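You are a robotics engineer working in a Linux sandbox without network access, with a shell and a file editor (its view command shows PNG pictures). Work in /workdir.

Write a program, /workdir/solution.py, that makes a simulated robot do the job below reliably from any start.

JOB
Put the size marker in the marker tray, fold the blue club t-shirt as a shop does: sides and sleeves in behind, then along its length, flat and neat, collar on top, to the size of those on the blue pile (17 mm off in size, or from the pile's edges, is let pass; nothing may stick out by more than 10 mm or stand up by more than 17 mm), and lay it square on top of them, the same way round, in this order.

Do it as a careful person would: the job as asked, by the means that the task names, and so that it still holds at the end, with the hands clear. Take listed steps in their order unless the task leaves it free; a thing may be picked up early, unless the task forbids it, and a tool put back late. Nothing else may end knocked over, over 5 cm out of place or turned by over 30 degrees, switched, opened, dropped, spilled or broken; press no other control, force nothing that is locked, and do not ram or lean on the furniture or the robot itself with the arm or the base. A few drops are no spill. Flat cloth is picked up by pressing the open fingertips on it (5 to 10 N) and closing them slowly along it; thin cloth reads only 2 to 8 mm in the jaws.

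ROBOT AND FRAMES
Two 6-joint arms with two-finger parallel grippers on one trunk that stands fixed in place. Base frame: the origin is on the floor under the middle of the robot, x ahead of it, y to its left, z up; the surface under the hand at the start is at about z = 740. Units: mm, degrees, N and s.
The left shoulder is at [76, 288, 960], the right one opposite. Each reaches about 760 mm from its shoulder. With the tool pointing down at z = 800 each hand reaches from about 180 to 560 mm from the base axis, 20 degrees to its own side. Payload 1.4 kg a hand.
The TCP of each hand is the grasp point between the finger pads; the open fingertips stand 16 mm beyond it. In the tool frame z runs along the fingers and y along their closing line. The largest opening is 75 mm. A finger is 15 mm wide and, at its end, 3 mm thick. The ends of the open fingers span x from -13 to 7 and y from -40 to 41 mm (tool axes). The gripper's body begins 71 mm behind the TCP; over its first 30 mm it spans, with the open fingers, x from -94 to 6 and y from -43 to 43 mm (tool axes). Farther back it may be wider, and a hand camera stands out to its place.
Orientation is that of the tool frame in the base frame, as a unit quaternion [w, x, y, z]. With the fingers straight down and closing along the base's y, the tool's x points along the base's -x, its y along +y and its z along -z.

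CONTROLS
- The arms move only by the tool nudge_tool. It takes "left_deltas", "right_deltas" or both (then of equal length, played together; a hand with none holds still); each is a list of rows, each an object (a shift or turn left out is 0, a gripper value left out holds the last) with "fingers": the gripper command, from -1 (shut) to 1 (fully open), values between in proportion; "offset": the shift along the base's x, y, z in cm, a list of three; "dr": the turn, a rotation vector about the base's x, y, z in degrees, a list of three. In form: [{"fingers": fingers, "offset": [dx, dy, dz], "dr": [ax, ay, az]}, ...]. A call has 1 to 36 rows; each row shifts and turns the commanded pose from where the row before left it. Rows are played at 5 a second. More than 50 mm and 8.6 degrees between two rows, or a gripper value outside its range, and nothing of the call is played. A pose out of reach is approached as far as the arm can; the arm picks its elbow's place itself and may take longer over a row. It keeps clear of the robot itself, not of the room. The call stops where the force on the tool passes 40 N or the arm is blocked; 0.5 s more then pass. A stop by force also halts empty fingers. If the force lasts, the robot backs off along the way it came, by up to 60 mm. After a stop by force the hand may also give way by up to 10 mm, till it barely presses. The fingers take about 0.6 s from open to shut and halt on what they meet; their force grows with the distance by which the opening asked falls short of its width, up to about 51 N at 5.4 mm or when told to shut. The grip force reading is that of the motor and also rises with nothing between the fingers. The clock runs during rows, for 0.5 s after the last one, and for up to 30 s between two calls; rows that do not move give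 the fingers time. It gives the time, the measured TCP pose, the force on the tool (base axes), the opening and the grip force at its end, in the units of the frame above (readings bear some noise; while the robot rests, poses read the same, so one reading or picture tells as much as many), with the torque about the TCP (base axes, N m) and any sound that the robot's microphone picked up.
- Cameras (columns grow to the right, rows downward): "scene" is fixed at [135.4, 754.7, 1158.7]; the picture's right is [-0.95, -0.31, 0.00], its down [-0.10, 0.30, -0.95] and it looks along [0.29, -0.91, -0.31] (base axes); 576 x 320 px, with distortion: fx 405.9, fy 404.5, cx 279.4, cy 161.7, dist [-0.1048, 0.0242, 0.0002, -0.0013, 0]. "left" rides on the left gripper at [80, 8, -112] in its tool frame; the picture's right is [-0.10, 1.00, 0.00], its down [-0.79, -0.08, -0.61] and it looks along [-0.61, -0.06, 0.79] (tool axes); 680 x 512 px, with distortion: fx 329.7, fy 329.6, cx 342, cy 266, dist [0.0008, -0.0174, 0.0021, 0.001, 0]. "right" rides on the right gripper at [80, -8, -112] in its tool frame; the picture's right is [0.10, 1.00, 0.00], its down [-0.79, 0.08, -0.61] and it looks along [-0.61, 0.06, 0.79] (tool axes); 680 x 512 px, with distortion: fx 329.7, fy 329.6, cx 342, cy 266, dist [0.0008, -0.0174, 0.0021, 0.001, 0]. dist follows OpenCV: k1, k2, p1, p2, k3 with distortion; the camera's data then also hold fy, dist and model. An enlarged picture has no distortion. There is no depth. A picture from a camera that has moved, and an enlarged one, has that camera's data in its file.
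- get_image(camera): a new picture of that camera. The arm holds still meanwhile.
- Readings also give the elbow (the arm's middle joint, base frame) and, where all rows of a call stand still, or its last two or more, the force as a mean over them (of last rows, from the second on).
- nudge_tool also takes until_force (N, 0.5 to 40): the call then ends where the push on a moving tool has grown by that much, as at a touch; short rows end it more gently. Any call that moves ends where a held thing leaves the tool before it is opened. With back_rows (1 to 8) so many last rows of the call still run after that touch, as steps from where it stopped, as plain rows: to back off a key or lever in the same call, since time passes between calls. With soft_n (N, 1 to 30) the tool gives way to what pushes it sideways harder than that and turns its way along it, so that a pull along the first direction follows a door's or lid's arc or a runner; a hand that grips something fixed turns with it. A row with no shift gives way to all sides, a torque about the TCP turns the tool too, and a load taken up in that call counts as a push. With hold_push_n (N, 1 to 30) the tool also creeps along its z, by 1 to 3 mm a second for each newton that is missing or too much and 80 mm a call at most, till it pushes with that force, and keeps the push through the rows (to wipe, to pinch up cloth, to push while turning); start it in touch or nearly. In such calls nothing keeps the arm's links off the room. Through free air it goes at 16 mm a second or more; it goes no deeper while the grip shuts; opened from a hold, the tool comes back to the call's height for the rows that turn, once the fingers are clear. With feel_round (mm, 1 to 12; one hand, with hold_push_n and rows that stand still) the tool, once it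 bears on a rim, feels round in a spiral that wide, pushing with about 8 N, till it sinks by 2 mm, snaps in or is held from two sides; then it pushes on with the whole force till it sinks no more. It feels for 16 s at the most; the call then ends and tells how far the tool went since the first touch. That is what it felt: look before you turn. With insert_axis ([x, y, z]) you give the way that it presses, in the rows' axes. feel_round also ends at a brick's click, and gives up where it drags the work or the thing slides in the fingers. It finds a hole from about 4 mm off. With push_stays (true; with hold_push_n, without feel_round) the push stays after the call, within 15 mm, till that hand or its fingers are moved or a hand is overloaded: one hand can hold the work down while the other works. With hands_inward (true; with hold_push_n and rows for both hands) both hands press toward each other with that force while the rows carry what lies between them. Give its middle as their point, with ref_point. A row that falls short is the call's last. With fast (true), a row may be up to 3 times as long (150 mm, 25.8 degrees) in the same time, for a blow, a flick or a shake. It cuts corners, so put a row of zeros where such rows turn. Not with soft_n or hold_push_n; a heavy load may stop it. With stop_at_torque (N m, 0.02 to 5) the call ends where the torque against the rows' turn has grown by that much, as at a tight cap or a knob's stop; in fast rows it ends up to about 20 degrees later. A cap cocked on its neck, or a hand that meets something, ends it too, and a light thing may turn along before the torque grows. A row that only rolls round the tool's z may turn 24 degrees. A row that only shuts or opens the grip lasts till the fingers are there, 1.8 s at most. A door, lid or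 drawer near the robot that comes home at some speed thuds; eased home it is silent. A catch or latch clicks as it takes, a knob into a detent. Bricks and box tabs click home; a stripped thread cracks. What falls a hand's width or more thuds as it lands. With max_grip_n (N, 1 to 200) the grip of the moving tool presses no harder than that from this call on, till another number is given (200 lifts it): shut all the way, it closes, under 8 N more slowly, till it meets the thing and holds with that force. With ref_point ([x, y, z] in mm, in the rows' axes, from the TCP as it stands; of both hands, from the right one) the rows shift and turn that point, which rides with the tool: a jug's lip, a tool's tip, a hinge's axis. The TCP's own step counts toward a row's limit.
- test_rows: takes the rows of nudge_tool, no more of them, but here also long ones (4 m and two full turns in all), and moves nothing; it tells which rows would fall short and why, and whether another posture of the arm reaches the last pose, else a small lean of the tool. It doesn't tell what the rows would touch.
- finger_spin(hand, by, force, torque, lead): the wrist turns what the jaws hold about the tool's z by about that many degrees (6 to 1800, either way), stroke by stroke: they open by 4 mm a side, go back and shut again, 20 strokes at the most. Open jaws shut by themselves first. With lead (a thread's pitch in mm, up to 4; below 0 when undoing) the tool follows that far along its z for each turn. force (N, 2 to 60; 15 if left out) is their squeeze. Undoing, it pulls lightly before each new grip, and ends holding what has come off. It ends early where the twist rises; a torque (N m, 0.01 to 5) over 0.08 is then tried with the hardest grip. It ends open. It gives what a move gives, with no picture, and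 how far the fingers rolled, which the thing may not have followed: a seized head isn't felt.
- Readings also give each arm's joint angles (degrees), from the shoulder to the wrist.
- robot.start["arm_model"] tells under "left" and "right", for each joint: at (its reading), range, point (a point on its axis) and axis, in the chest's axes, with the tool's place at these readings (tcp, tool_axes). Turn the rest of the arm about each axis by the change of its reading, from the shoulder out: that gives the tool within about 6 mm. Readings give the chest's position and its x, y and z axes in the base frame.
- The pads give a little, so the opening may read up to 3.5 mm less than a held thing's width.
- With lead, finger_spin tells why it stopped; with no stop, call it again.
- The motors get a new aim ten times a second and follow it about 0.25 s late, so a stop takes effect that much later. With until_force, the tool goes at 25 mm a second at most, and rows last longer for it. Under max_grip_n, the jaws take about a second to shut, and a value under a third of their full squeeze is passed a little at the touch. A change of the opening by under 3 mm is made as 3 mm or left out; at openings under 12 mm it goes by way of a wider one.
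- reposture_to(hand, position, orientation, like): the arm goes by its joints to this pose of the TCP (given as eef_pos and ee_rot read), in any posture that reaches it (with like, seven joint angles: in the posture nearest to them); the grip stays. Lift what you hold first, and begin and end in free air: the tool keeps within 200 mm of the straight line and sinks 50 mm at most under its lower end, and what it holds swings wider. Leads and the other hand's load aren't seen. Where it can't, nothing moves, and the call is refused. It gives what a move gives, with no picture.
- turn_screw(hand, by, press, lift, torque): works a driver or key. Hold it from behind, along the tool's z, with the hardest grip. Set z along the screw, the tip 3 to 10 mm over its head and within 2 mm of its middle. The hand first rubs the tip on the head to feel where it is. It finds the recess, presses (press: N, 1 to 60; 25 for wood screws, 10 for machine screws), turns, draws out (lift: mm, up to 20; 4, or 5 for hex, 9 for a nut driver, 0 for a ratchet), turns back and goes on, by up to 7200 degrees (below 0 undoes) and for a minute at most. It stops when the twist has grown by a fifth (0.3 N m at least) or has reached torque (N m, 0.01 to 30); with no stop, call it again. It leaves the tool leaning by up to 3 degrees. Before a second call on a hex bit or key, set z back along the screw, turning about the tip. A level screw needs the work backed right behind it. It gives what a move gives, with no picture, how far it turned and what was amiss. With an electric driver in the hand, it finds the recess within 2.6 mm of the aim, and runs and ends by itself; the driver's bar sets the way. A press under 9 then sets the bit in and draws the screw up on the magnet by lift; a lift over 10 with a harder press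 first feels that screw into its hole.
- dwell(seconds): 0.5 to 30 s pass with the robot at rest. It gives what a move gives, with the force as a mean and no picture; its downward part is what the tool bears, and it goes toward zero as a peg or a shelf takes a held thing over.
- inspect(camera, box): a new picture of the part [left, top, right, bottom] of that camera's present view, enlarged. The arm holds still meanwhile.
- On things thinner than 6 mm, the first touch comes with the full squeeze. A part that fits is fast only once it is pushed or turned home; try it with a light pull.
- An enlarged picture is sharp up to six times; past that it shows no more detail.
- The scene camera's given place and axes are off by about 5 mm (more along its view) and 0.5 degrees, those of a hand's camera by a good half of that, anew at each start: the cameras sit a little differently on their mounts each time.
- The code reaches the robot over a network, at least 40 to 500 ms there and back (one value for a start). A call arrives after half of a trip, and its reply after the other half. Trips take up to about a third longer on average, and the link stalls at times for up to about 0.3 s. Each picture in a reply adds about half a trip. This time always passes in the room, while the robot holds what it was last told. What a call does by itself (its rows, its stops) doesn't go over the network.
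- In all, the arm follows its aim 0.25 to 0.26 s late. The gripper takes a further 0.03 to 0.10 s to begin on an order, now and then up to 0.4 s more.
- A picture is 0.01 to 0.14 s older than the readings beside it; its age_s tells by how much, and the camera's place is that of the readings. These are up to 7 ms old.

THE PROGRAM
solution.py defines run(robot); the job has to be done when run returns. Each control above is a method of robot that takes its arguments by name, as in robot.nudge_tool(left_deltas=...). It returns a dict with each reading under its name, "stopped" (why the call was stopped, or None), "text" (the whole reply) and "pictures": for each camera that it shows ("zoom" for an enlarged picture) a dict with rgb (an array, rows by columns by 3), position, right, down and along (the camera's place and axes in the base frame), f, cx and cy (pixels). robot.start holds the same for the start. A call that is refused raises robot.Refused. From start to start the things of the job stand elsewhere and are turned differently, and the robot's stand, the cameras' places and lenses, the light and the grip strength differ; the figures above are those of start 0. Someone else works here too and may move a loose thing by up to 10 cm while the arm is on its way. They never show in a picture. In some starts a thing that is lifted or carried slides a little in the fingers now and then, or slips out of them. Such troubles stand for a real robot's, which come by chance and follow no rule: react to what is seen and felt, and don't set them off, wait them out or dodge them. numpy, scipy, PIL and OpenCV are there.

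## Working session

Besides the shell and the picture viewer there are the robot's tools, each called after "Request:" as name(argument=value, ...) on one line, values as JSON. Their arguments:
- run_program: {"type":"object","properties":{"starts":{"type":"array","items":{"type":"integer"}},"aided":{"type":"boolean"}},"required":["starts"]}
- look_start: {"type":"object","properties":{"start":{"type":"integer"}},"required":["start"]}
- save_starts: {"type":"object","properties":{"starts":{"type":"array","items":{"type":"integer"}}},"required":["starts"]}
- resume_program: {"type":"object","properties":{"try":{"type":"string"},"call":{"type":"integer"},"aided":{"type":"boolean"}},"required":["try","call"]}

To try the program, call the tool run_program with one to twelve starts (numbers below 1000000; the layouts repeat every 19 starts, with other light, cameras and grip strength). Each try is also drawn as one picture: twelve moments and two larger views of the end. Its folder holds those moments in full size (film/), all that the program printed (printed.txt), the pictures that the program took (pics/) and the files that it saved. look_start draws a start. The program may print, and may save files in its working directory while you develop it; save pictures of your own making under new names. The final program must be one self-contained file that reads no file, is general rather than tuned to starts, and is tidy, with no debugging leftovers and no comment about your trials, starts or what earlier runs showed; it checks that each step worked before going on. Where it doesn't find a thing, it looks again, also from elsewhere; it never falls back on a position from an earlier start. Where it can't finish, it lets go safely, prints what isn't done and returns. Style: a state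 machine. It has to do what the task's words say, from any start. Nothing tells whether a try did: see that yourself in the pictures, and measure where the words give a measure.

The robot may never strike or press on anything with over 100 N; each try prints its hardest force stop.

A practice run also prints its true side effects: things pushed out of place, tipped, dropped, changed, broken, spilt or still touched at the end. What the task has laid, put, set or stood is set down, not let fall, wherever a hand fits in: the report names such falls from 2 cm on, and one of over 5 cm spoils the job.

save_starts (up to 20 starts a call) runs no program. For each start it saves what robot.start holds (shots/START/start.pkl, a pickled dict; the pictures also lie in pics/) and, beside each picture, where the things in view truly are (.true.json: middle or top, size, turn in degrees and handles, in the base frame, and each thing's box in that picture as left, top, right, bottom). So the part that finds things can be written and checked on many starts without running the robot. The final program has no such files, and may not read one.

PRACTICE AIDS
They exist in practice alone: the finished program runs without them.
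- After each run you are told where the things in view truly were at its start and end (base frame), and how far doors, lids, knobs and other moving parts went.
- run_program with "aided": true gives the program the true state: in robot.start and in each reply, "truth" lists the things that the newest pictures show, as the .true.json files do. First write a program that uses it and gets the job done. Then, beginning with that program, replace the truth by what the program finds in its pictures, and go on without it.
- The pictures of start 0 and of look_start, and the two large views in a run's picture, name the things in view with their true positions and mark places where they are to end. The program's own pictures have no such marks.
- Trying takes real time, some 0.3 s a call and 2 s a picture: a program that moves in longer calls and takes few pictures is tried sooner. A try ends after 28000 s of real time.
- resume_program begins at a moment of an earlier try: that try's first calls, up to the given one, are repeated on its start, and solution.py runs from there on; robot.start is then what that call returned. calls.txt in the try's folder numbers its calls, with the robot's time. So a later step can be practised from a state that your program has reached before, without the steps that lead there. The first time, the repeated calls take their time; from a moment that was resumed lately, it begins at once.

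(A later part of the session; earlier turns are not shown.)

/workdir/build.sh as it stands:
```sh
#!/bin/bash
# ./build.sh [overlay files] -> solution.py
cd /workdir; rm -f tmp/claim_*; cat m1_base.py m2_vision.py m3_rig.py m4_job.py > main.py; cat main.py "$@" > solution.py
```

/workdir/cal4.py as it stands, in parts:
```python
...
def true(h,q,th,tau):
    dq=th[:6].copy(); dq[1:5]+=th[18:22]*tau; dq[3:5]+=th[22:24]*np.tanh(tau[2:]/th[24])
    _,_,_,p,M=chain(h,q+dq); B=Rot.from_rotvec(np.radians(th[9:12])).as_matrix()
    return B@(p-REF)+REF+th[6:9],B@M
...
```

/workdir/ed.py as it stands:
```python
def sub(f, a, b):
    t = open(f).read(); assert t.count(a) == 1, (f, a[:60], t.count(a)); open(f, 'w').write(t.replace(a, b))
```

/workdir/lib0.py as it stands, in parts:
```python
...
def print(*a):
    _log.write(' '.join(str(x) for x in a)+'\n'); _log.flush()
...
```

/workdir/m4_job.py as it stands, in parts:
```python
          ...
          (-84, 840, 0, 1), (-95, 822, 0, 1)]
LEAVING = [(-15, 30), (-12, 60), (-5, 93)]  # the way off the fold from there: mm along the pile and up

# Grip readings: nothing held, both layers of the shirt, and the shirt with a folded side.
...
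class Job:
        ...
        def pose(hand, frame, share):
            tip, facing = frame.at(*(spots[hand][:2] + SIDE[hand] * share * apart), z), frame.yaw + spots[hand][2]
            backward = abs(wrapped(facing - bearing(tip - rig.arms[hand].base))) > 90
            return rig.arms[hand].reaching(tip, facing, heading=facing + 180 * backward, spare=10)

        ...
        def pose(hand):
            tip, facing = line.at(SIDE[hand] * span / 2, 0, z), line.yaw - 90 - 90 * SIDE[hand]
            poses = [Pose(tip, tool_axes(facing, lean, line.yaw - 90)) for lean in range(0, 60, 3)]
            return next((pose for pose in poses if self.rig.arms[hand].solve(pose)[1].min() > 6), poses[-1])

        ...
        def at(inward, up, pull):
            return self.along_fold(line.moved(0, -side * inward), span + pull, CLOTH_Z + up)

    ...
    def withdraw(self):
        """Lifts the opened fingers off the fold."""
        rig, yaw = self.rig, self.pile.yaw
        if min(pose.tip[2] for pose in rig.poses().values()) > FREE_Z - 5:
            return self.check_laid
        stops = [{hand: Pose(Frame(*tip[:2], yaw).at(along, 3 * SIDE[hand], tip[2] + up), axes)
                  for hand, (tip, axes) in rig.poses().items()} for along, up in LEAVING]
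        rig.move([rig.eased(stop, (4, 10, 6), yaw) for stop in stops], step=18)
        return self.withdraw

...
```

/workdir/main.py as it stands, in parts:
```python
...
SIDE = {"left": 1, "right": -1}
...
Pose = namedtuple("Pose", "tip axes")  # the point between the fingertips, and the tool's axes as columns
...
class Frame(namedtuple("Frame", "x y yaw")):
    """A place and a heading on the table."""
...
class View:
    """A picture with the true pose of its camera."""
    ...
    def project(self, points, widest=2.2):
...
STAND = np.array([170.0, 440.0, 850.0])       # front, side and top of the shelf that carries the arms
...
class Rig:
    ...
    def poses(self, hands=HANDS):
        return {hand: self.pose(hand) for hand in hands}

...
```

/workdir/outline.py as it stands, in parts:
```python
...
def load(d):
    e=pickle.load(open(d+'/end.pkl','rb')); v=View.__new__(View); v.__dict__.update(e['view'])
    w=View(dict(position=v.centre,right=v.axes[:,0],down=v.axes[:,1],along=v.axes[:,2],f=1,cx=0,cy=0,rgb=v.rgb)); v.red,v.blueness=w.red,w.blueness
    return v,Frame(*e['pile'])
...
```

```bash
cd /workdir && cat dev2.py && cat e32.py && cat tmp/variant.py; cat meas.py; cat dry.py; ls runs | tail -30
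```

```text
# ---------------------------------------------------------------- dev only
import time, pickle, os, sys, json, traceback
np.set_printoptions(precision=1, suppress=True, linewidth=200)
_log = open('log.txt', 'a')
def log(*a): _log.write(' '.join(str(x) for x in a)+'\n'); _log.flush()
print = lambda *a: log('PRINT', *a)
def I(x): return np.round(np.array(x, float)).astype(int).tolist()
def shirt_truth(sh):
    c = np.array(sh['own_corners'])[:, :2]; v = (c[0]-c[1])+(c[3]-c[2]); return Frame(*c.mean(0), bearing(v)-90).moved(226-173.5)
def stack():
    f, out = sys._getframe(2), []
    while f:
        if f.f_code.co_name not in ('play', 'move', 'run', 'f', 'g', '<lambda>', '<listcomp>', '<dictcomp>', '<module>') and isinstance(f.f_locals.get('self'), (Job, Rig)): out.append(f.f_code.co_name)
        f = f.f_back
    return '/'.join(out[::-1][:1]+out[::-1][1:][-2:])
class Spy:
    def __init__(s, r): s.r = r; s.start = r.start; s.Refused = r.Refused; s.n = 0; s.seen = {}; s.piles = []; s.note(r.start); s.first = dict(s.seen)
    def note(s, r):
        for o in r.get('truth') or []: s.seen[o['name']] = o
        P = [o for o in r.get('truth') or [] if o['name'] == 'folded club t-shirt']
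        if len(P) >= 3: s.piles = sorted(P, key=lambda o: -o['centre'][2])
    def __getattr__(s, k):
        def f(**kw):
            t = time.time(); r = getattr(s.r, k)(**kw); s.n += 1; s.note(r)
            if k == 'nudge_tool':
                rig = s.job.rig; msg = f"{s.n} [{stack()}] t={r['time_s']} rt={time.time()-t:.0f} {'STOP '+r['stopped'][:70] if r['stopped'] else ''}"; old = rig.state; rig.state = r
                for h in HANDS:
                    if h+'_deltas' in kw: msg += f" | {h[0]} {I(rig.pose(h).tip)} F{I(r[h+'_ft_force'])} w{r[h+'_gripper_width']}"
                rig.state = old; log(msg)
                for l in r['text'].split('\n'):
                    if not (l.startswith(('left_', 'right_', 'chest', 'time_s', 'stopped in')) or 'allow a turn' in l or 'so far' in l): log('     !', l[:170])
            return r
        return f
def variant():
    for k in range(100):
        try: os.close(os.open('/workdir/tmp/claim_%d' % k, os.O_CREAT | os.O_EXCL)); return k
        except FileExistsError: pass
def after(cls, name):
    def deco(hook):
        f = getattr(cls, name)
        def g(self, *a, **k):
            r = f(self, *a, **k)
            try: hook(self, r, *a, **k)
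            except Exception: log('HOOK', name, traceback.format_exc()[-400:])
            return r
        g.__name__ = name; setattr(cls, name, g)
    return deco
def fresh(J): J.robot.get_image(camera='scene'); return J.robot.seen.get('blue club t-shirt')
def frame_of(J, o): return Frame(*J.mine(o['centre']), o['yaw']+90+J.dyaw)
def picture(views, F, R, z, s=.6, R2=None):
    P = F.world(np.stack(np.meshgrid(np.arange(R, -R, -s), np.arange(R2 or R, -(R2 or R), -s), indexing='ij'), -1)); G = np.dstack([P, np.full(P.shape[:2], z)]); out = np.zeros(G.shape, np.float32); W = np.zeros(G.shape[:2], np.float32)+1e-9
    for v in views:
        px = v.project(G).astype(np.float32); d = v.centre-G; w = (d[..., 2]/np.linalg.norm(d, axis=2))**12*cv2.remap(cv2.erode(v.clear, np.ones((3, 3)), borderValue=0).astype(np.float32), px[..., 0], px[..., 1], cv2.INTER_LINEAR)
        out += cv2.remap(v.rgb, px[..., 0], px[..., 1], cv2.INTER_LINEAR)*w[..., None]; W += w
    return np.ascontiguousarray((255*(out/W[..., None]/255)**.7).astype(np.uint8)[..., ::-1])
def zoom(J, p, name, half=60):
    if not hasattr(J, 'sv'): J.sv = View(J.robot.start['pictures']['scene'])
    u = J.sv.project(np.array([p]))[0]; x, y = np.clip(u[0], half, 576-half), np.clip(u[1], half*.56, 320-half*.56)
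    im = J.robot.inspect(camera='scene', box=[int(x-half), int(y-half*.55), int(x+half), int(y+half*.55)])['pictures']['zoom']['rgb']
    cv2.imwrite(name+'.png', (255*(np.asarray(im)/255.)**.7).astype(np.uint8)[..., ::-1])
def tips(J, F, tag):
    o = fresh(J)
    if o: log('TIPS', tag, 'own', I(F.local(J.mine(np.array(o['own_corners']))).ravel()), 'neck', I(F.local(J.mine(o['neck']))), 'top', o['top_z'], 'mid', o['centre'][2], 'corners', I(F.local(J.mine(np.array(o['corners']))).ravel()))
def piles(J, tag):
    if J.robot.piles: log('PILES', tag, *[I(np.r_[J.pile.local(J.mine(o['centre'])), o['yaw']+90+J.dyaw-J.pile.yaw]) for o in J.robot.piles], 'from home', I(np.array(J.robot.piles[0]['centre'][:2])-J.robot.first['folded club t-shirt']['centre'][:2]))
@after(Job, 'survey')
def _(J, r):
    S = J.shirt.frame; o = J.robot.first.get('blue club t-shirt'); log('SURVEY', np.array(S), np.array(J.rig.table), 'misfit', J.rig.misfits, *[J.rig.arms[h].errors for h in HANDS])
    if o: T = shirt_truth(o); J.mine = lambda p: S.world(T.local(np.array(p, float))); J.dyaw = S.yaw-T.yaw; log('  off', np.array(S)-T)
@after(Rig, 'calibrate')
def _(rig, r, *a): rig.misfits = r[1]
@after(Rig, 'look_from')
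def _(rig, r, *a): rig.last = r
@after(Job, 'seek')
def _(J, r, name, *a):
    o = J.robot.piles[0] if name == 'pile' and J.robot.piles else J.robot.seen.get({'tray': 'marker tray'}.get(name, name))
    log('SEEK', name, np.array(r[0]), o and np.array(r[0][:3])-frame_of(J, o), 'wall', round(r[0][1]-J.rig.table.right))
    if name == 'pile' and J.pile: piles(J, 'seen')
@after(Job, 'measure_shirt')
def _(J, r, guess):
    J.nm = getattr(J, 'nm', 0)+1; log('FOUND', J.nm, np.array(J.shirt.frame), J.shirt.folds.ravel(), 'off', np.array(J.shirt.frame)-guess.frame); n = len(J.shirt.folds); F = J.shirt.frame
    cv2.imwrite(f'v{4 if abs(F.yaw) < 45 and n == 2 else n+1}.png', picture(J.rig.last, F.moved(0, 0, -90), 300 if n < 2 else 170, 746, 1, 300))
    o = J.robot.seen.get('blue club t-shirt')
    if o: log('TIPS', f'm{n}', 'own', I(F.local(J.mine(np.array(o['own_corners']))).ravel()), 'neck', I(F.local(J.mine(o['neck']))), 'top', o['top_z'])
_find_tray = find_tray
def find_tray(view, around):
    r = _find_tray(view, around); log('  tray', r and np.array(r), r and round(match([view], View.tray, TRAY, 12, 750, r, 1, 1, [r.yaw])[1], 2)); return r
@after(Job, 'corrected')
def _(J, r, stop, views): log('  hover', *[r[h].tip[:2]-stop[h].tip[:2] for h in r])
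@after(Rig, 'lower')
def _(rig, r, stop, *a): log('  lowered', *[rig.pose(h).tip-stop[h].tip for h in stop])
@after(Job, 'pinch_up')
def _(J, r, stop, *a): log('PINCH', *[(I(J.shirt.frame.local(stop[h].tip)), I(J.shirt.frame.local(p)), J.rig.opening(h)) for h, p in zip(HANDS, r)])
@after(Rig, 'carry')
def _(rig, r, stops, *a):
    J = rig.robot.job
    if 'left' in stops[0] and rig.pose('left').tip[2] > 1000 and hasattr(J, 'mine'):
        l, r = rig.pose('left').tip, rig.pose('right').tip; tips(J, Frame(*(l+r)[:2]/2, bearing(l-r)-90), 'hang')
@after(Job, 'withdraw')
def _(J, r):
    if hasattr(J, 'mine') and r == J.check_laid: tips(J, J.pile, 'laid')
def end_views(J):
    F = J.pile
    rig = J.rig; top = rig.last; P = rig.eased({'left': Pose(F.at(0, 215, 850), tool_axes(F.yaw-90, 55, F.yaw-90))}); v = rig.look_from(P)[0]; rig.last = top
    u = v.project(np.array([F.at(0, 60, 810)]))[0]; x, y = int(np.clip(u[0], 170, 510)), int(np.clip(u[1], 80, 430))
    im = J.robot.inspect(camera='left', box=[x-170, y-80, x+170, y+80])['pictures']['zoom']['rgb']; cv2.imwrite('s6.png', (255*(np.asarray(im)/255.)**.55).astype(np.uint8)[::-1, ::-1, ::-1]); rig.park('left')
    if hasattr(J, 'mine'): fresh(J); F = frame_of(J, J.robot.piles[0]); tips(J, F, 'end'); piles(J, 'end')
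    im = picture(J.rig.last, F, 170, 820); c = int(170/.6); a, b = int(114.5/.6), int(94.5/.6); cv2.rectangle(im, (c-b, c-a), (c+b, c+a), (0, 255, 255), 1); cv2.imwrite('v6.png', im)
    v = J.rig.last[0]; pickle.dump(dict(view={k: x for k, x in v.__dict__.items() if k not in ('red', 'blueness')}, pile=tuple(F)), open('end.pkl', 'wb'))
@after(Job, 'check_laid')
def _(J, r): log('OVERHANG', round(overhang(J.rig.last[0], J.pile)), round(match(J.rig.last, View.cloth, LAID, 20, LAID_Z, J.pile, 120, 3, J.pile.yaw+np.arange(-12, 13, 3))[1], 2)); J.rig.park('right'); end_views(J)
@after(Job, 'return_pile')
def _(J, r):
    if r is None and hasattr(J, 'mine'): fresh(J); tips(J, frame_of(J, J.robot.piles[0]), 'last'); piles(J, 'last')
VARIANTS = [{}]
def run(robot):
    spy = Spy(robot); V = VARIANTS[variant() % len(VARIANTS)]; globals().update(V); log('KIND', ' '.join(f'{k[:6]}={v}' for k, v in V.items() if not isinstance(v, (list, dict)))); spy.job = J = Job(spy)
    try: J.run()
    except Exception: log('CRASH', traceback.format_exc())

import pickle
def run(robot):
    S = pickle.load(open('/workdir/tmp/s249.pkl', 'rb')); J = Job(robot); rig = J.rig
    for h in HANDS: rig.arms[h].errors = S['err'][h]
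    pile, rig.table = Frame(*S['pile']), Table(*S['table']); J.pile = pile
    import os
    k = 0
    while os.path.exists(f'/workdir/tmp/w{k}.png'): k += 1
    V = eval(open('/workdir/tmp/variant.py').read())[k]; LEAVING[:] = V
    J.withdraw(); print(V, 'out of reach' in rig.state['text'], [np.round(rig.pose(h).tip) for h in HANDS])
    robot.dwell(seconds=1)
    r = robot.get_image(camera='scene'); o = [o for o in r['truth'] if o['name'].startswith('blue')][0]; print(o['top_z'], np.round(pile.local(np.array(o['corners']))).tolist())
    u = View(r['pictures']['scene']).project(np.array([pile.at(-20, 0, 820)]))[0]
    t = np.asarray(robot.inspect(camera='scene', box=[int(u[0]-60), int(u[1]-25), int(u[0]+50), int(u[1]+25)])['pictures']['zoom']['rgb'])
    cv2.imwrite(f'/workdir/tmp/w{k}.png', (255*(cv2.resize(t, (520, int(520*t.shape[0]/t.shape[1])))/255.)**.6).astype(np.uint8)[..., ::-1])
[[(-15, 30), (-12, 60), (-5, 93)], [(-15, 8), (-17, 32), (-12, 60), (-5, 93)], [(-18, 16), (-24, 36), (-14, 62), (-5, 93)]]
# meas.py RUN [starts]: replays the calibration from a clean run's own pictures, measures the laid shirt on the pile -> tmp/a.png
import sys, glob, json, pickle, os
exec(open('/workdir/main.py').read())
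from PIL import Image
S0 = pickle.load(open('/workdir/shots/3/start.pkl', 'rb'))
def pic(f):
    d = json.load(open(f[:-4]+'.json')); d['rgb'] = np.array(Image.open(f).convert('RGB')); return d
def cam(p): return np.array(p['position'], float), Rotation.from_matrix(np.c_[p['right'], p['down'], p['along']]).as_matrix()
class Bot:
    start = S0
    def get_image(s, camera): return {'pictures': {camera: s.p}}
def view_of(rig, f):
    h = f.split('_')[-1][:-4]; p = rig.robot.p = pic(f); w, x, y, z = S0[h+'_ee_rot']; A0 = Rotation.from_quat([x, y, z, w]).as_matrix(); c0, C0 = cam(S0['pictures'][h]); c, C = cam(p)
    A = C @ C0.T @ A0; q = Rotation.from_matrix(A).as_quat()
    rig.state = dict(S0); rig.state.update({h+'_ee_rot': [q[3], *q[:3]], h+'_eef_pos': c - A @ A0.T @ (c0 - S0[h+'_eef_pos']), h+'_gripper_width': 75})
    return rig.look(h)
def picture(v, F, R, z, s=.6):
    P = F.world(np.stack(np.meshgrid(np.arange(R, -R, -s), np.arange(R, -R, -s), indexing='ij'), -1)); px = v.project(np.dstack([P, np.full(P.shape[:2], z)])).astype(np.float32)
    return np.ascontiguousarray((255*(cv2.remap(v.rgb, px[..., 0], px[..., 1], cv2.INTER_LINEAR)/255)**.7).astype(np.uint8)[..., ::-1])
def one(d):
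    fs = sorted(f for f in glob.glob(d+'/pics/*.png') if f.endswith(('left.png', 'right.png')) and '/000_' not in f); rig = Rig(Bot())
    V = [view_of(rig, f) for f in fs[:14]]; frame, _ = match_shirt(V[:2]+[View(pic(d+'/pics/000_scene.png'))]); S = []
    for v, f in zip(V, fs):
        v = view_of(rig, f)
        if fix := sight(v, frame): S.append((v, fix)); frame, _ = rig.calibrate(S, frame)
    frame, _ = rig.calibrate(S[2:], frame)
    last = max(i for i, f in enumerate(fs) if f.endswith('left.png') and pic(f)['position'][2] > 1000)      # the look at the strip before it is lifted
    before, after = view_of(rig, fs[last-1]), view_of(rig, fs[last+2])
    F = next(p for d in (0, 100, 200) if (p := find_pile(before, before.centre + [d, 0, 0])))
    P, N = after.edges(818, 830); L = F.local(P); N = N @ turn(F.yaw*UP)[:2, :2]
    def side(s, g):
        m = (abs(L[:, 0]-s) < 12) & (g*L[:, 1] > 55) & (g*L[:, 1] < 140) & (g*N[:, 1] > .5); return np.median(L[m, 1]) if m.sum() > 2 else np.nan
    l, r = (np.array([side(s, g) for s in (-90, -45, 0, 45, 75)]) for g in (1, -1))
    L2 = F.local(after.edges(808, 830)[0]); far = L2[(abs(L2[:, 1]) < 110) & (L2[:, 0] < 140), 0].max()
    f = lambda a: ' '.join('  .' if np.isnan(x) else f'{x:3.0f}' for x in a); n = d.split('start')[1]
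    im = picture(after, F, 150, 820); c, a, b = int(150/.6), int(114.5/.6), int(94.5/.6); cv2.rectangle(im, (c-b, c-a), (c+b, c+a), (0, 255, 255), 1)
    im = cv2.resize(im, (266, 266), interpolation=cv2.INTER_AREA); cv2.putText(im, n, (2, 14), 0, .5, (0, 255, 0), 1)
    cv2.imwrite(f'/workdir/tmp/m_{n}.png', im)
    return f"{n:>4} L {f(l)} R {f(-r)} W {f(l-r)} far {far:.0f} | " + open(d+'/printed.txt').read().strip().replace('\n', ' / ')[:150], im
if __name__ == '__main__':
    ds = sorted((d for d in glob.glob(f'/workdir/runs/{sys.argv[1]}_start*') if len(sys.argv) < 3 or d.split('start')[1] in sys.argv[2].split(',')), key=lambda d: int(d.split('start')[1])); T = []
    for d in ds:
        try: t, im = one(d); T.append(im); print(t, flush=True)
        except Exception as e: print(d, 'NOT MEASURED', repr(e)[:100], open(d+'/printed.txt').read()[:300])
    T += [T[0]*0]*(-len(T) % 6); cv2.imwrite('/workdir/tmp/a.png', np.vstack([np.hstack(T[i:i+6]) for i in range(0, len(T), 6)]))
# kinematic dry run of main.py on the 19 layouts with the finders replaced by truth: typos and clearances per state
import sys, os, pickle, json, time, numpy as np
exec(open('/workdir/main.py').read())
np.set_printoptions(precision=0, suppress=True, linewidth=200)
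TRAYS=[(555,-275),(555,-275),(505,-275),(555,-325),(605,-375),(505,-275),(505,-275),(555,-325),(555,-525),(555,-325),(555,-325),(555,-325),(555,-325),(505,-325),(605,-375),(555,-325),(555,-275),(555,-325),(555,-325)]
def shirt_truth(sh):
    c=np.array(sh['own_corners'])[:,:2]; v=(c[0]-c[1])+(c[3]-c[2]); return Frame(*c.mean(0),bearing(v)-90).moved(226-173.5)
class Fake:
    class Refused(Exception): pass
    def __init__(s, i):
        s.start = pickle.load(open(f'/workdir/shots/{i}/start.pkl', 'rb')); s.st = {k: v for k, v in s.start.items() if k != 'pictures'}; s.st['text'] = ''; s.st['stopped'] = None
        T = [o for c in ['scene', 'left', 'right'] for o in json.load(open(f'/workdir/shots/{i}/pics/000_{c}.true.json'))['things']]
        fr = lambda n: (lambda o: Frame(*o['centre'][:2], o['yaw']+90))(max([o for o in T if o['name']==n], key=lambda o: o['centre'][2]))
        s.pile, s.marker, s.tray = fr('folded club t-shirt'), fr('size marker'), Frame(*TRAYS[i], 0); s.shirt = shirt_truth([o for o in T if o['name']=='blue club t-shirt'][0])
        x, y = TRAYS[i]; s.table = Table(x-380, x+320, y-175, y+775); s.worst = {}; s.rows = 0; s.calls = 0; s.probe = Rig(s); s.probe.table = s.table; s.probe.state = s.st
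    def nudge_tool(s, **kw):
        hs = [h for h in HANDS if h+'_deltas' in kw]; n = len(kw[hs[0]+'_deltas']); assert 1 <= n <= 36 and all(len(kw[h+'_deltas']) == n for h in hs); s.rows += n; s.calls += 1
        for k in range(n):
            for h in hs:
                r = kw[h+'_deltas'][k]; assert np.linalg.norm(r.get('offset', [0])) <= 5 and np.linalg.norm(r.get('dr', [0])) <= 8.6
                s.st[h+'_eef_pos'] = np.add(s.st[h+'_eef_pos'], 10*np.array(r.get('offset', [0, 0, 0])))
                w, x, y, z = s.st[h+'_ee_rot']; q = (Rotation.from_rotvec(np.radians(r.get('dr', [0, 0, 0])))*Rotation.from_quat([x, y, z, w])).as_quat(); s.st[h+'_ee_rot'] = [q[3], *q[:3]]
                if 'fingers' in r: s.st[h+'_gripper_width'] = max(38 if s.tag == 'move_marker' else 6, (r['fingers']+1)*37.5)
            P = s.probe.poses(); B = {h: s.probe.arms[h].balls(P[h]) for h in HANDS}; A = np.vstack([b[7:] for b in B.values()]); x, y, z, r = A.T
            m = np.array([s.probe.arms[h].joints(s.probe.reading(h))[1].min() for h in HANDS]+[gap_between(*B.values()), gap_to_corner(np.c_[x, abs(y), z]-STAND, r), (y-r).min()-s.table.right, gap_to_corner(np.c_[s.table.near+150-x, s.table.left-y], r)])
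            s.worst[s.tag] = np.minimum(s.worst.get(s.tag, 999), m)
        return dict(s.st)
    def dwell(s, **kw): return dict(s.st)
    def get_image(s, camera): return {'pictures': {camera: s.start['pictures'][camera]}}
def tagged(name):
    f = getattr(Job, name)
    def g(self): self.robot.tag = name; r = f(self); F.pile = self.pile or F.pile; return r
    g.__name__ = name; setattr(Job, name, g)
for n in os.environ.get('STATES', 'survey find_pile_and_tray move_marker check_marker turn_shirt fold_side check_sides turn_strip make_room lay_on_pile withdraw check_laid return_pile check_pile').split():
    if hasattr(Job, n): tagged(n)
match_shirt = lambda v: (F.shirt, 1); sight = lambda v, f: 1; Rig.calibrate = lambda s, x, f: (f, [1]); find_table = lambda v, m: F.table
overhang = lambda v, p: 0; find_laid = find_pile = lambda v, a, yaw=0: F.pile; find_tray = lambda v, a: F.tray
find_marker = lambda v, a, z, reach=0: (F.tray if F.tag == 'check_marker' else F.marker)
fit_edges = lambda e, shape, sh, *a, **k: (Shirt(sh.frame, np.array(sh.folds, float).reshape(-1, 2)), np.zeros(500))
if os.path.exists('/workdir/dry_patch.py'): exec(open('/workdir/dry_patch.py').read())
for i in (map(int, sys.argv[1].split(',')) if len(sys.argv) > 1 else range(19)):
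    F = Fake(i); t = time.time(); p0 = F.pile; J = Job(F); J.run()
    print('==', i, 'calls', F.calls, 'rows', F.rows, 'cpu', round(time.time()-t), 'room', J.visits[J.make_room], getattr(J, 'note', ''), *[f'{k}{v}' for k, v in F.worst.items() if (v < [1, 1, 6, 10, 5, 0]).any()], flush=True)
048_start215
049_start215
050_start226
050_start227
050_start228
050_start229
050_start230
050_start231
050_start232
050_start233
050_start234
050_start235
050_start236
050_start237
054_start238
054_start239
054_start240
054_start241
054_start242
054_start243
054_start244
054_start245
054_start246
054_start247
054_start248
054_start249
055_start249
056_start249
057_start249
058_start249
```

```bash
cd /workdir && ls runs/054_start249 runs/054_start249/film; cat runs/054_start249/printed.txt; python3 - <<'E'
import json
T=json.load(open('/workdir/shots/0/pics/000_scene.true.json'))
for o in T['things']: print(o)
print([k for k in T])
E
grep -h 'TIPS laid' runs/038*/log.txt | cut -c1-220
```

```text
runs/054_start249:
calls.txt
film
film.png
pics
printed.txt
solution.py

runs/054_start249/film:
00_0s.png
01_21s.png
02_39s.png
03_63s.png
04_89s.png
05_107s.png
06_138s.png
07_169s.png
08_212s.png
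09_271s.png
10_320s.png
11_390s.png
Done.
{'name': 'size marker', 'centre': [284.0, -279.0, 812.0], 'size': [60.0, 38.0, 20.0], 'yaw': -88.0, 'tilt': 0, 'foot_top_z': [802.0, 822.0], 'box': [333, 154, 350, 168]}
{'name': 'tray', 'top': [555.0, -275.0, 744.0], 'size': [112.0, 82.0], 'yaw': -90.0}
{'name': 'blue club t-shirt', 'centre': [505.0, 131.0, 742.0], 'corners': [[621.0, -121.0, 743.0], [619.0, 384.0, 743.0], [273.0, 297.0, 742.0], [274.0, -36.0, 742.0]], 'top_z': 748.0, 'own_corners': [[273.0, 297.0, 742.0], [274.0, -36.0, 742.0], [621.0, -121.0, 743.0], [619.0, 384.0, 743.0]], 'lies_open': 1.0, 'neck': [708.0, 132.0, 742.0], 'box': [48, 188, 326, 324]}
{'name': 'folded club t-shirt', 'centre': [330.0, -278.0, 792.0], 'size': [189.0, 229.0, 21.0], 'yaw': -88.0, 'tilt': 0, 'foot_top_z': [782.0, 802.0], 'box': [281, 153, 366, 183]}
{'name': 'folded club t-shirt', 'centre': [337.0, -271.0, 771.0], 'size': [189.0, 229.0, 21.0], 'yaw': -87.0, 'tilt': 0, 'foot_top_z': [758.0, 783.0], 'box': [280, 174, 366, 191]}
{'name': 'folded club t-shirt', 'centre': [331.0, -279.0, 750.0], 'size': [189.0, 229.0, 21.0], 'yaw': -90.0, 'tilt': 0, 'foot_top_z': [738.0, 762.0], 'box': [282, 174, 367, 198]}
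{'name': 'marker tray', 'centre': [555.0, -275.0, 748.0], 'size': [120.0, 90.0, 16.0], 'yaw': -90.0, 'tilt': 0, 'foot_top_z': [740.0, 756.0], 'box': [225, 162, 268, 183]}
['time_s', 'things']
TIPS laid own [79, 48, 66, -28, 39, 40, 66, -22] neck [108, -25] top 838.0 mid 815.0 corners [92, 103, -110, 82, -116, -90, 91, -107]
TIPS laid own [72, 53, 72, -16, 30, 60, 39, 13] neck [107, -14] top 837.0 mid 816.0 corners [104, -94, 93, 95, -110, 83, -112, -89]
TIPS laid own [78, 64, 72, -30, 31, 55, 44, 20] neck [108, -6] top 839.0 mid 815.0 corners [109, -82, 100, 84, -113, 82, -102, -92]
TIPS laid own [77, 54, 74, -39, 36, 52, 53, 17] neck [104, -18] top 837.0 mid 815.0 corners [99, -97, 98, 79, -102, 87, -117, -79]
TIPS laid own [77, 82, 53, -30, 40, 41, 54, 22] neck [114, -10] top 838.0 mid 815.0 corners [98, 89, -109, 86, -111, -96, 105, -99]
TIPS laid own [78, 41, 67, -48, 45, 12, 60, -8] neck [97, -15] top 846.0 mid 815.0 corners [88, 105, -115, 82, -107, -89, 82, -111]
TIPS laid own [79, 50, 64, -49, 48, 47, 50, 23] neck [105, 3] top 838.0 mid 816.0 corners [91, 100, -116, 84, -107, -88, 92, -102]
TIPS laid own [88, 54, 76, -27, 31, 52, 39, 15] neck [95, -1] top 836.0 mid 816.0 corners [77, 99, -117, 82, -118, -82, 92, -88]
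TIPS laid own [84, 49, 84, -48, 26, 64, 55, 15] neck [104, -16] top 840.0 mid 816.0 corners [98, -96, 94, 93, -113, 79, -110, -85]
TIPS laid own [71, 54, 72, -18, 33, 57, 50, 35] neck [97, -12] top 839.0 mid 816.0 corners [91, 87, -111, 79, -116, -71, 95, -91]
TIPS laid own [68, 29, 67, -36, 43, 66, 52, 6] neck [110, -4] top 836.0 mid 816.0 corners [107, -89, 94, 102, -113, 84, -110, -86]
TIPS laid own [71, 26, 69, -45, 34, 63, 60, -24] neck [109, -2] top 836.0 mid 815.0 corners [93, 104, -112, 91, -115, -83, 104, -88]
```

```bash
cd /workdir; cat t41.py; cat runs/058_start249/printed.txt; cat runs/057_start249/printed.txt; cat runs/056_start249/printed.txt; python3 - <<'E'
import cv2, numpy as np
a=cv2.imread('/workdir/shots/2/pics/000_scene.png'); a=cv2.resize(a,None,fx=2,fy=2,interpolation=cv2.INTER_CUBIC)
cv2.imwrite('/workdir/tmp/a.png',(255*(a/255.)**.7).astype(np.uint8))
E
```

```text
src=open('dry.py').read().split("def tagged")[0]; exec(src)
Y={0:60,1:40,2:50,5:80,6:90,8:210,10:40,11:30,12:50,14:130,15:50,16:20}; X={2:8,5:8,6:11}
for i in range(19):
    F=Fake(i); J=Job(F); rig=J.rig; rig.table=F.table; out=[]
    for dx in (0,15,30,50):
        P=Frame(F.pile.x+X.get(i,0)+dx,F.pile.y+Y.get(i,0),F.pile.yaw); stop=None
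        for along,*rest in LAYING[2:]:
            w=J.holding(P.moved(along),63,*rest); stop=rig.eased(w,HOLD_GIVE,P.yaw,after=stop or w)
        out.append([int(PITCH-turn_between(w[h].axes,stop[h].axes)@toward(P.yaw+90)) for h in HANDS])
        if dx==0: f=rig.faults(w); names=['gap']+[h[0]+n for h in HANDS for n in '1 2 3 4 5 6 stand wall rack'.split()]; why=[f'{n}:{x:.0f}' for n,x in zip(names,f) if x>.5]; p=np.round(P)
    print(i,p,out,*why)
[(-18, 16), (-24, 36), (-14, 62), (-5, 93)] False [array([ 204., -143.,  914.]), array([ 201., -269.,  912.])]
838.0 [[107.0, -80.0], [97.0, 87.0], [-108.0, 78.0], [-106.0, -80.0]]
[(-15, 8), (-17, 32), (-12, 60), (-5, 93)] False [array([ 204., -142.,  913.]), array([ 201., -269.,  914.])]
839.0 [[108.0, -79.0], [97.0, 88.0], [-108.0, 78.0], [-104.0, -80.0]]
[(-15, 30), (-12, 60), (-5, 93)] False [array([ 207., -141.,  914.]), array([ 200., -269.,  914.])]
841.0 [[110.0, -78.0], [98.0, 89.0], [-106.0, 78.0], [-100.0, -81.0]]
```

View /workdir/tmp/a.png

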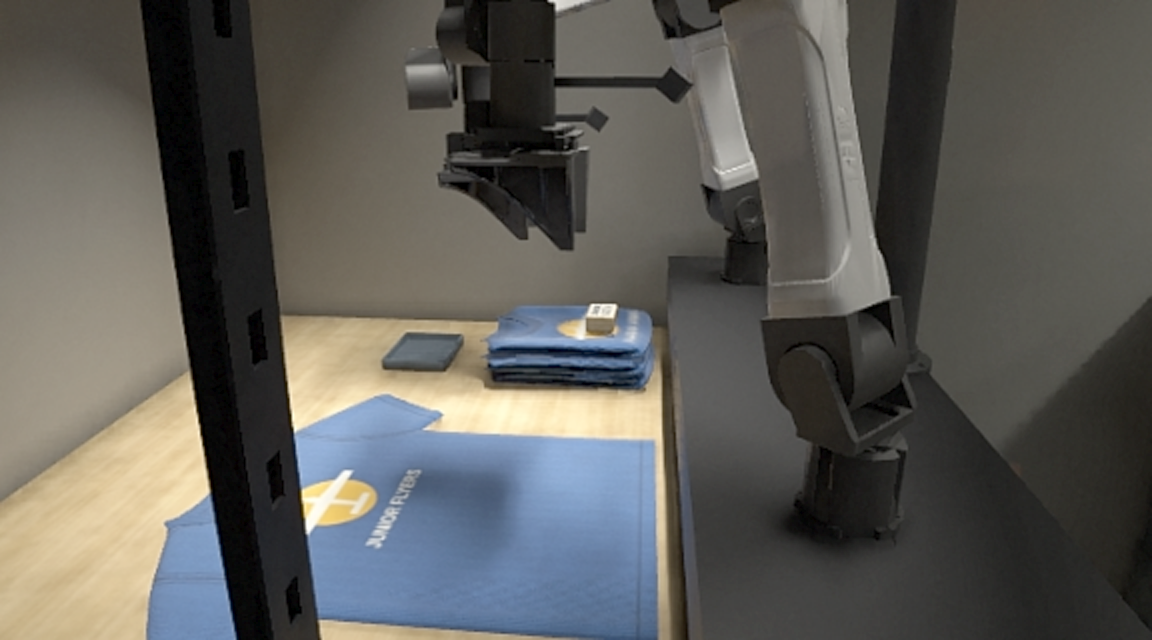

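```bash
cd /workdir && python3 - <<'E'
exec(open('main.py').read())
import pickle, json
np.set_printoptions(precision=0, suppress=True)
for i in (2,5,6,13,0,4):
    S=pickle.load(open(f'shots/{i}/start.pkl','rb')); p=S['pictures']['scene']; v=View(p); g=np.asarray(p['rgb']).astype(float).mean(2)
    print(i,[k for k in dir(v) if not k.startswith('_')]) if i==2 else 0
    im=cv2.resize((255*(np.asarray(p['rgb'])/255.)**.5).astype(np.uint8)[...,::-1],None,fx=3,fy=3,interpolation=cv2.INTER_CUBIC)
    for x,z,c in ((170,850,(0,255,0)),(150,850,(0,0,255))):
        P=v.project(np.array([[x,y,z] for y in range(-440,441,40)],float))
        for u in P: cv2.circle(im,(int(3*u[0]+1),int(3*u[1]+1)),2,c,-1)
    u=v.project(np.array([[170,0,850.]]))[0]; x=int(3*u[0]); cv2.imwrite(f'tmp/st{i}.png',im[300:960,x-110:x+110])
cv2.imwrite('tmp/a.png',np.hstack([cv2.imread(f'tmp/st{i}.png') for i in (2,5,6,13,0,4)]))
E
```

```text
2 ['axes', 'blueness', 'centre', 'clear', 'cloth', 'cloth_edges', 'distortion', 'edges', 'label', 'lens', 'on_plane', 'project', 'rays', 'red', 'rgb', 'sample', 'table', 'tray']
```

View /workdir/tmp/a.png

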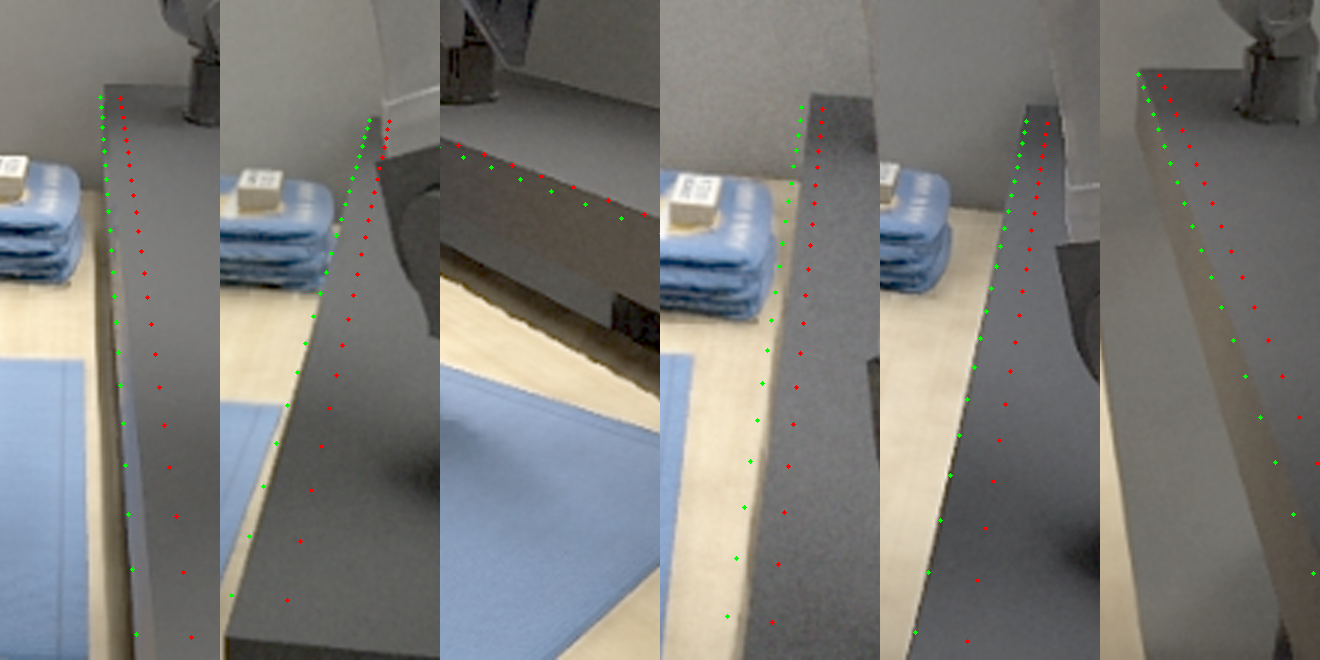

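```bash
cd /workdir && python3 - <<'E'
from ed import sub
sub('m4_job.py', '''LEAVING = [(-15, 30), (-12, 60), (-5, 93)]  # the way off the fold from there: mm along the pile and up
''', '''# The way off the fold from there, on which the far fingers wipe the pinched ridge down: mm along the pile and up.
LEAVING = [(-18, 14), (-24, 36), (-14, 62), (-5, 93)]
''')
sub('m4_job.py', '''        stops = [{hand: Pose(Frame(*tip[:2], yaw).at(along, 3 * SIDE[hand], tip[2] + up), axes)
                  for hand, (tip, axes) in rig.poses().items()} for along, up in LEAVING]
''', '''        room = max(min(pose.tip[0] for pose in rig.poses().values()) - STAND[0] - 17, 10)
        stops = [{hand: Pose(Frame(*tip[:2], yaw).at(max(along, -room), 3 * SIDE[hand], tip[2] + up), axes)
                  for hand, (tip, axes) in rig.poses().items()} for along, up in LEAVING]
''')
E
./build.sh && python3 dry.py 13,2,5,6,0,8 2>&1 | tail -12; cat dry_patch.py
```

```text
Done.
== 13 calls 80 rows 873 cpu 6 room 1 ({'lay_on_pile': 31, 'withdraw': 37}, array([0., 0.])) check_laid[ 15.  -3.  53.  68.  62. 105.]
Done.
== 2 calls 91 rows 948 cpu 9 room 2 ({'withdraw': 30}, array([ 8., 50.]))
Done.
== 5 calls 96 rows 980 cpu 9 room 2 ({'lay_on_pile': 26, 'withdraw': 25}, array([ 8., 80.]))
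Done.
== 6 calls 96 rows 975 cpu 9 room 2 ({'withdraw': 31}, array([11., 90.]))
Done.
== 0 calls 91 rows 958 cpu 10 room 2 ({'withdraw': 9}, array([ 0., 60.]))
Done.
== 8 calls 101 rows 1047 cpu 14 room 2 ({'lay_on_pile': 28, 'withdraw': 3}, array([  0., 210.])) return_pile[ 19.  -1. 235.  74. 127.  77.]
_eased = Rig.eased
def eased(s, stop, *a, **k):
    r = _eased(s, stop, *a, **k)
    m = max(np.linalg.norm(turn_between(stop[h].axes, r[h].axes)) for h in stop); c = sys._getframe(1).f_code.co_name
    if c != 'crowding': F.worst['ease'] = np.full(6, 999); J.note = getattr(J, 'note', {}); J.note[F.tag] = max(J.note.get(F.tag, 0), round(m))
    return r
Rig.eased = eased
_run = Job.run
def jrun(s):
    _run(s); s.note = {k: v for k, v in s.note.items() if v > 20 or k == 'withdraw'}, np.round(np.subtract(s.far, s.pile_home)[:2]) if hasattr(s, 'far') else ''
Job.run = jrun
_lay = Job.lay_on_pile
def lay_on_pile(s): s.far = s.pile; return _lay(s)
Job.lay_on_pile = lay_on_pile
```

```bash
cd /workdir && cp main.py tmp/main_new.py && cp keep/solution_050.py main.py && python3 dry.py 13,2,5,6 2>&1 | grep ==; cp tmp/main_new.py main.py; cat build.sh; ./build.sh dev2.py
```

```text
== 13 calls 80 rows 868 cpu 6 room 1 ({'lay_on_pile': 31, 'withdraw': 26}, array([0., 0.])) check_laid[ 15.  -3.  53.  68.  62. 105.]
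== 2 calls 91 rows 942 cpu 10 room 2 ({'withdraw': 11}, array([ 8., 50.]))
== 5 calls 96 rows 975 cpu 9 room 2 ({'lay_on_pile': 26, 'withdraw': 11}, array([ 8., 80.]))
== 6 calls 96 rows 969 cpu 9 room 2 ({'withdraw': 12}, array([11., 90.]))
#!/bin/bash
# ./build.sh [overlay files] -> solution.py
cd /workdir; rm -f tmp/claim_*; cat m1_base.py m2_vision.py m3_rig.py m4_job.py > main.py; cat main.py "$@" > solution.py
```

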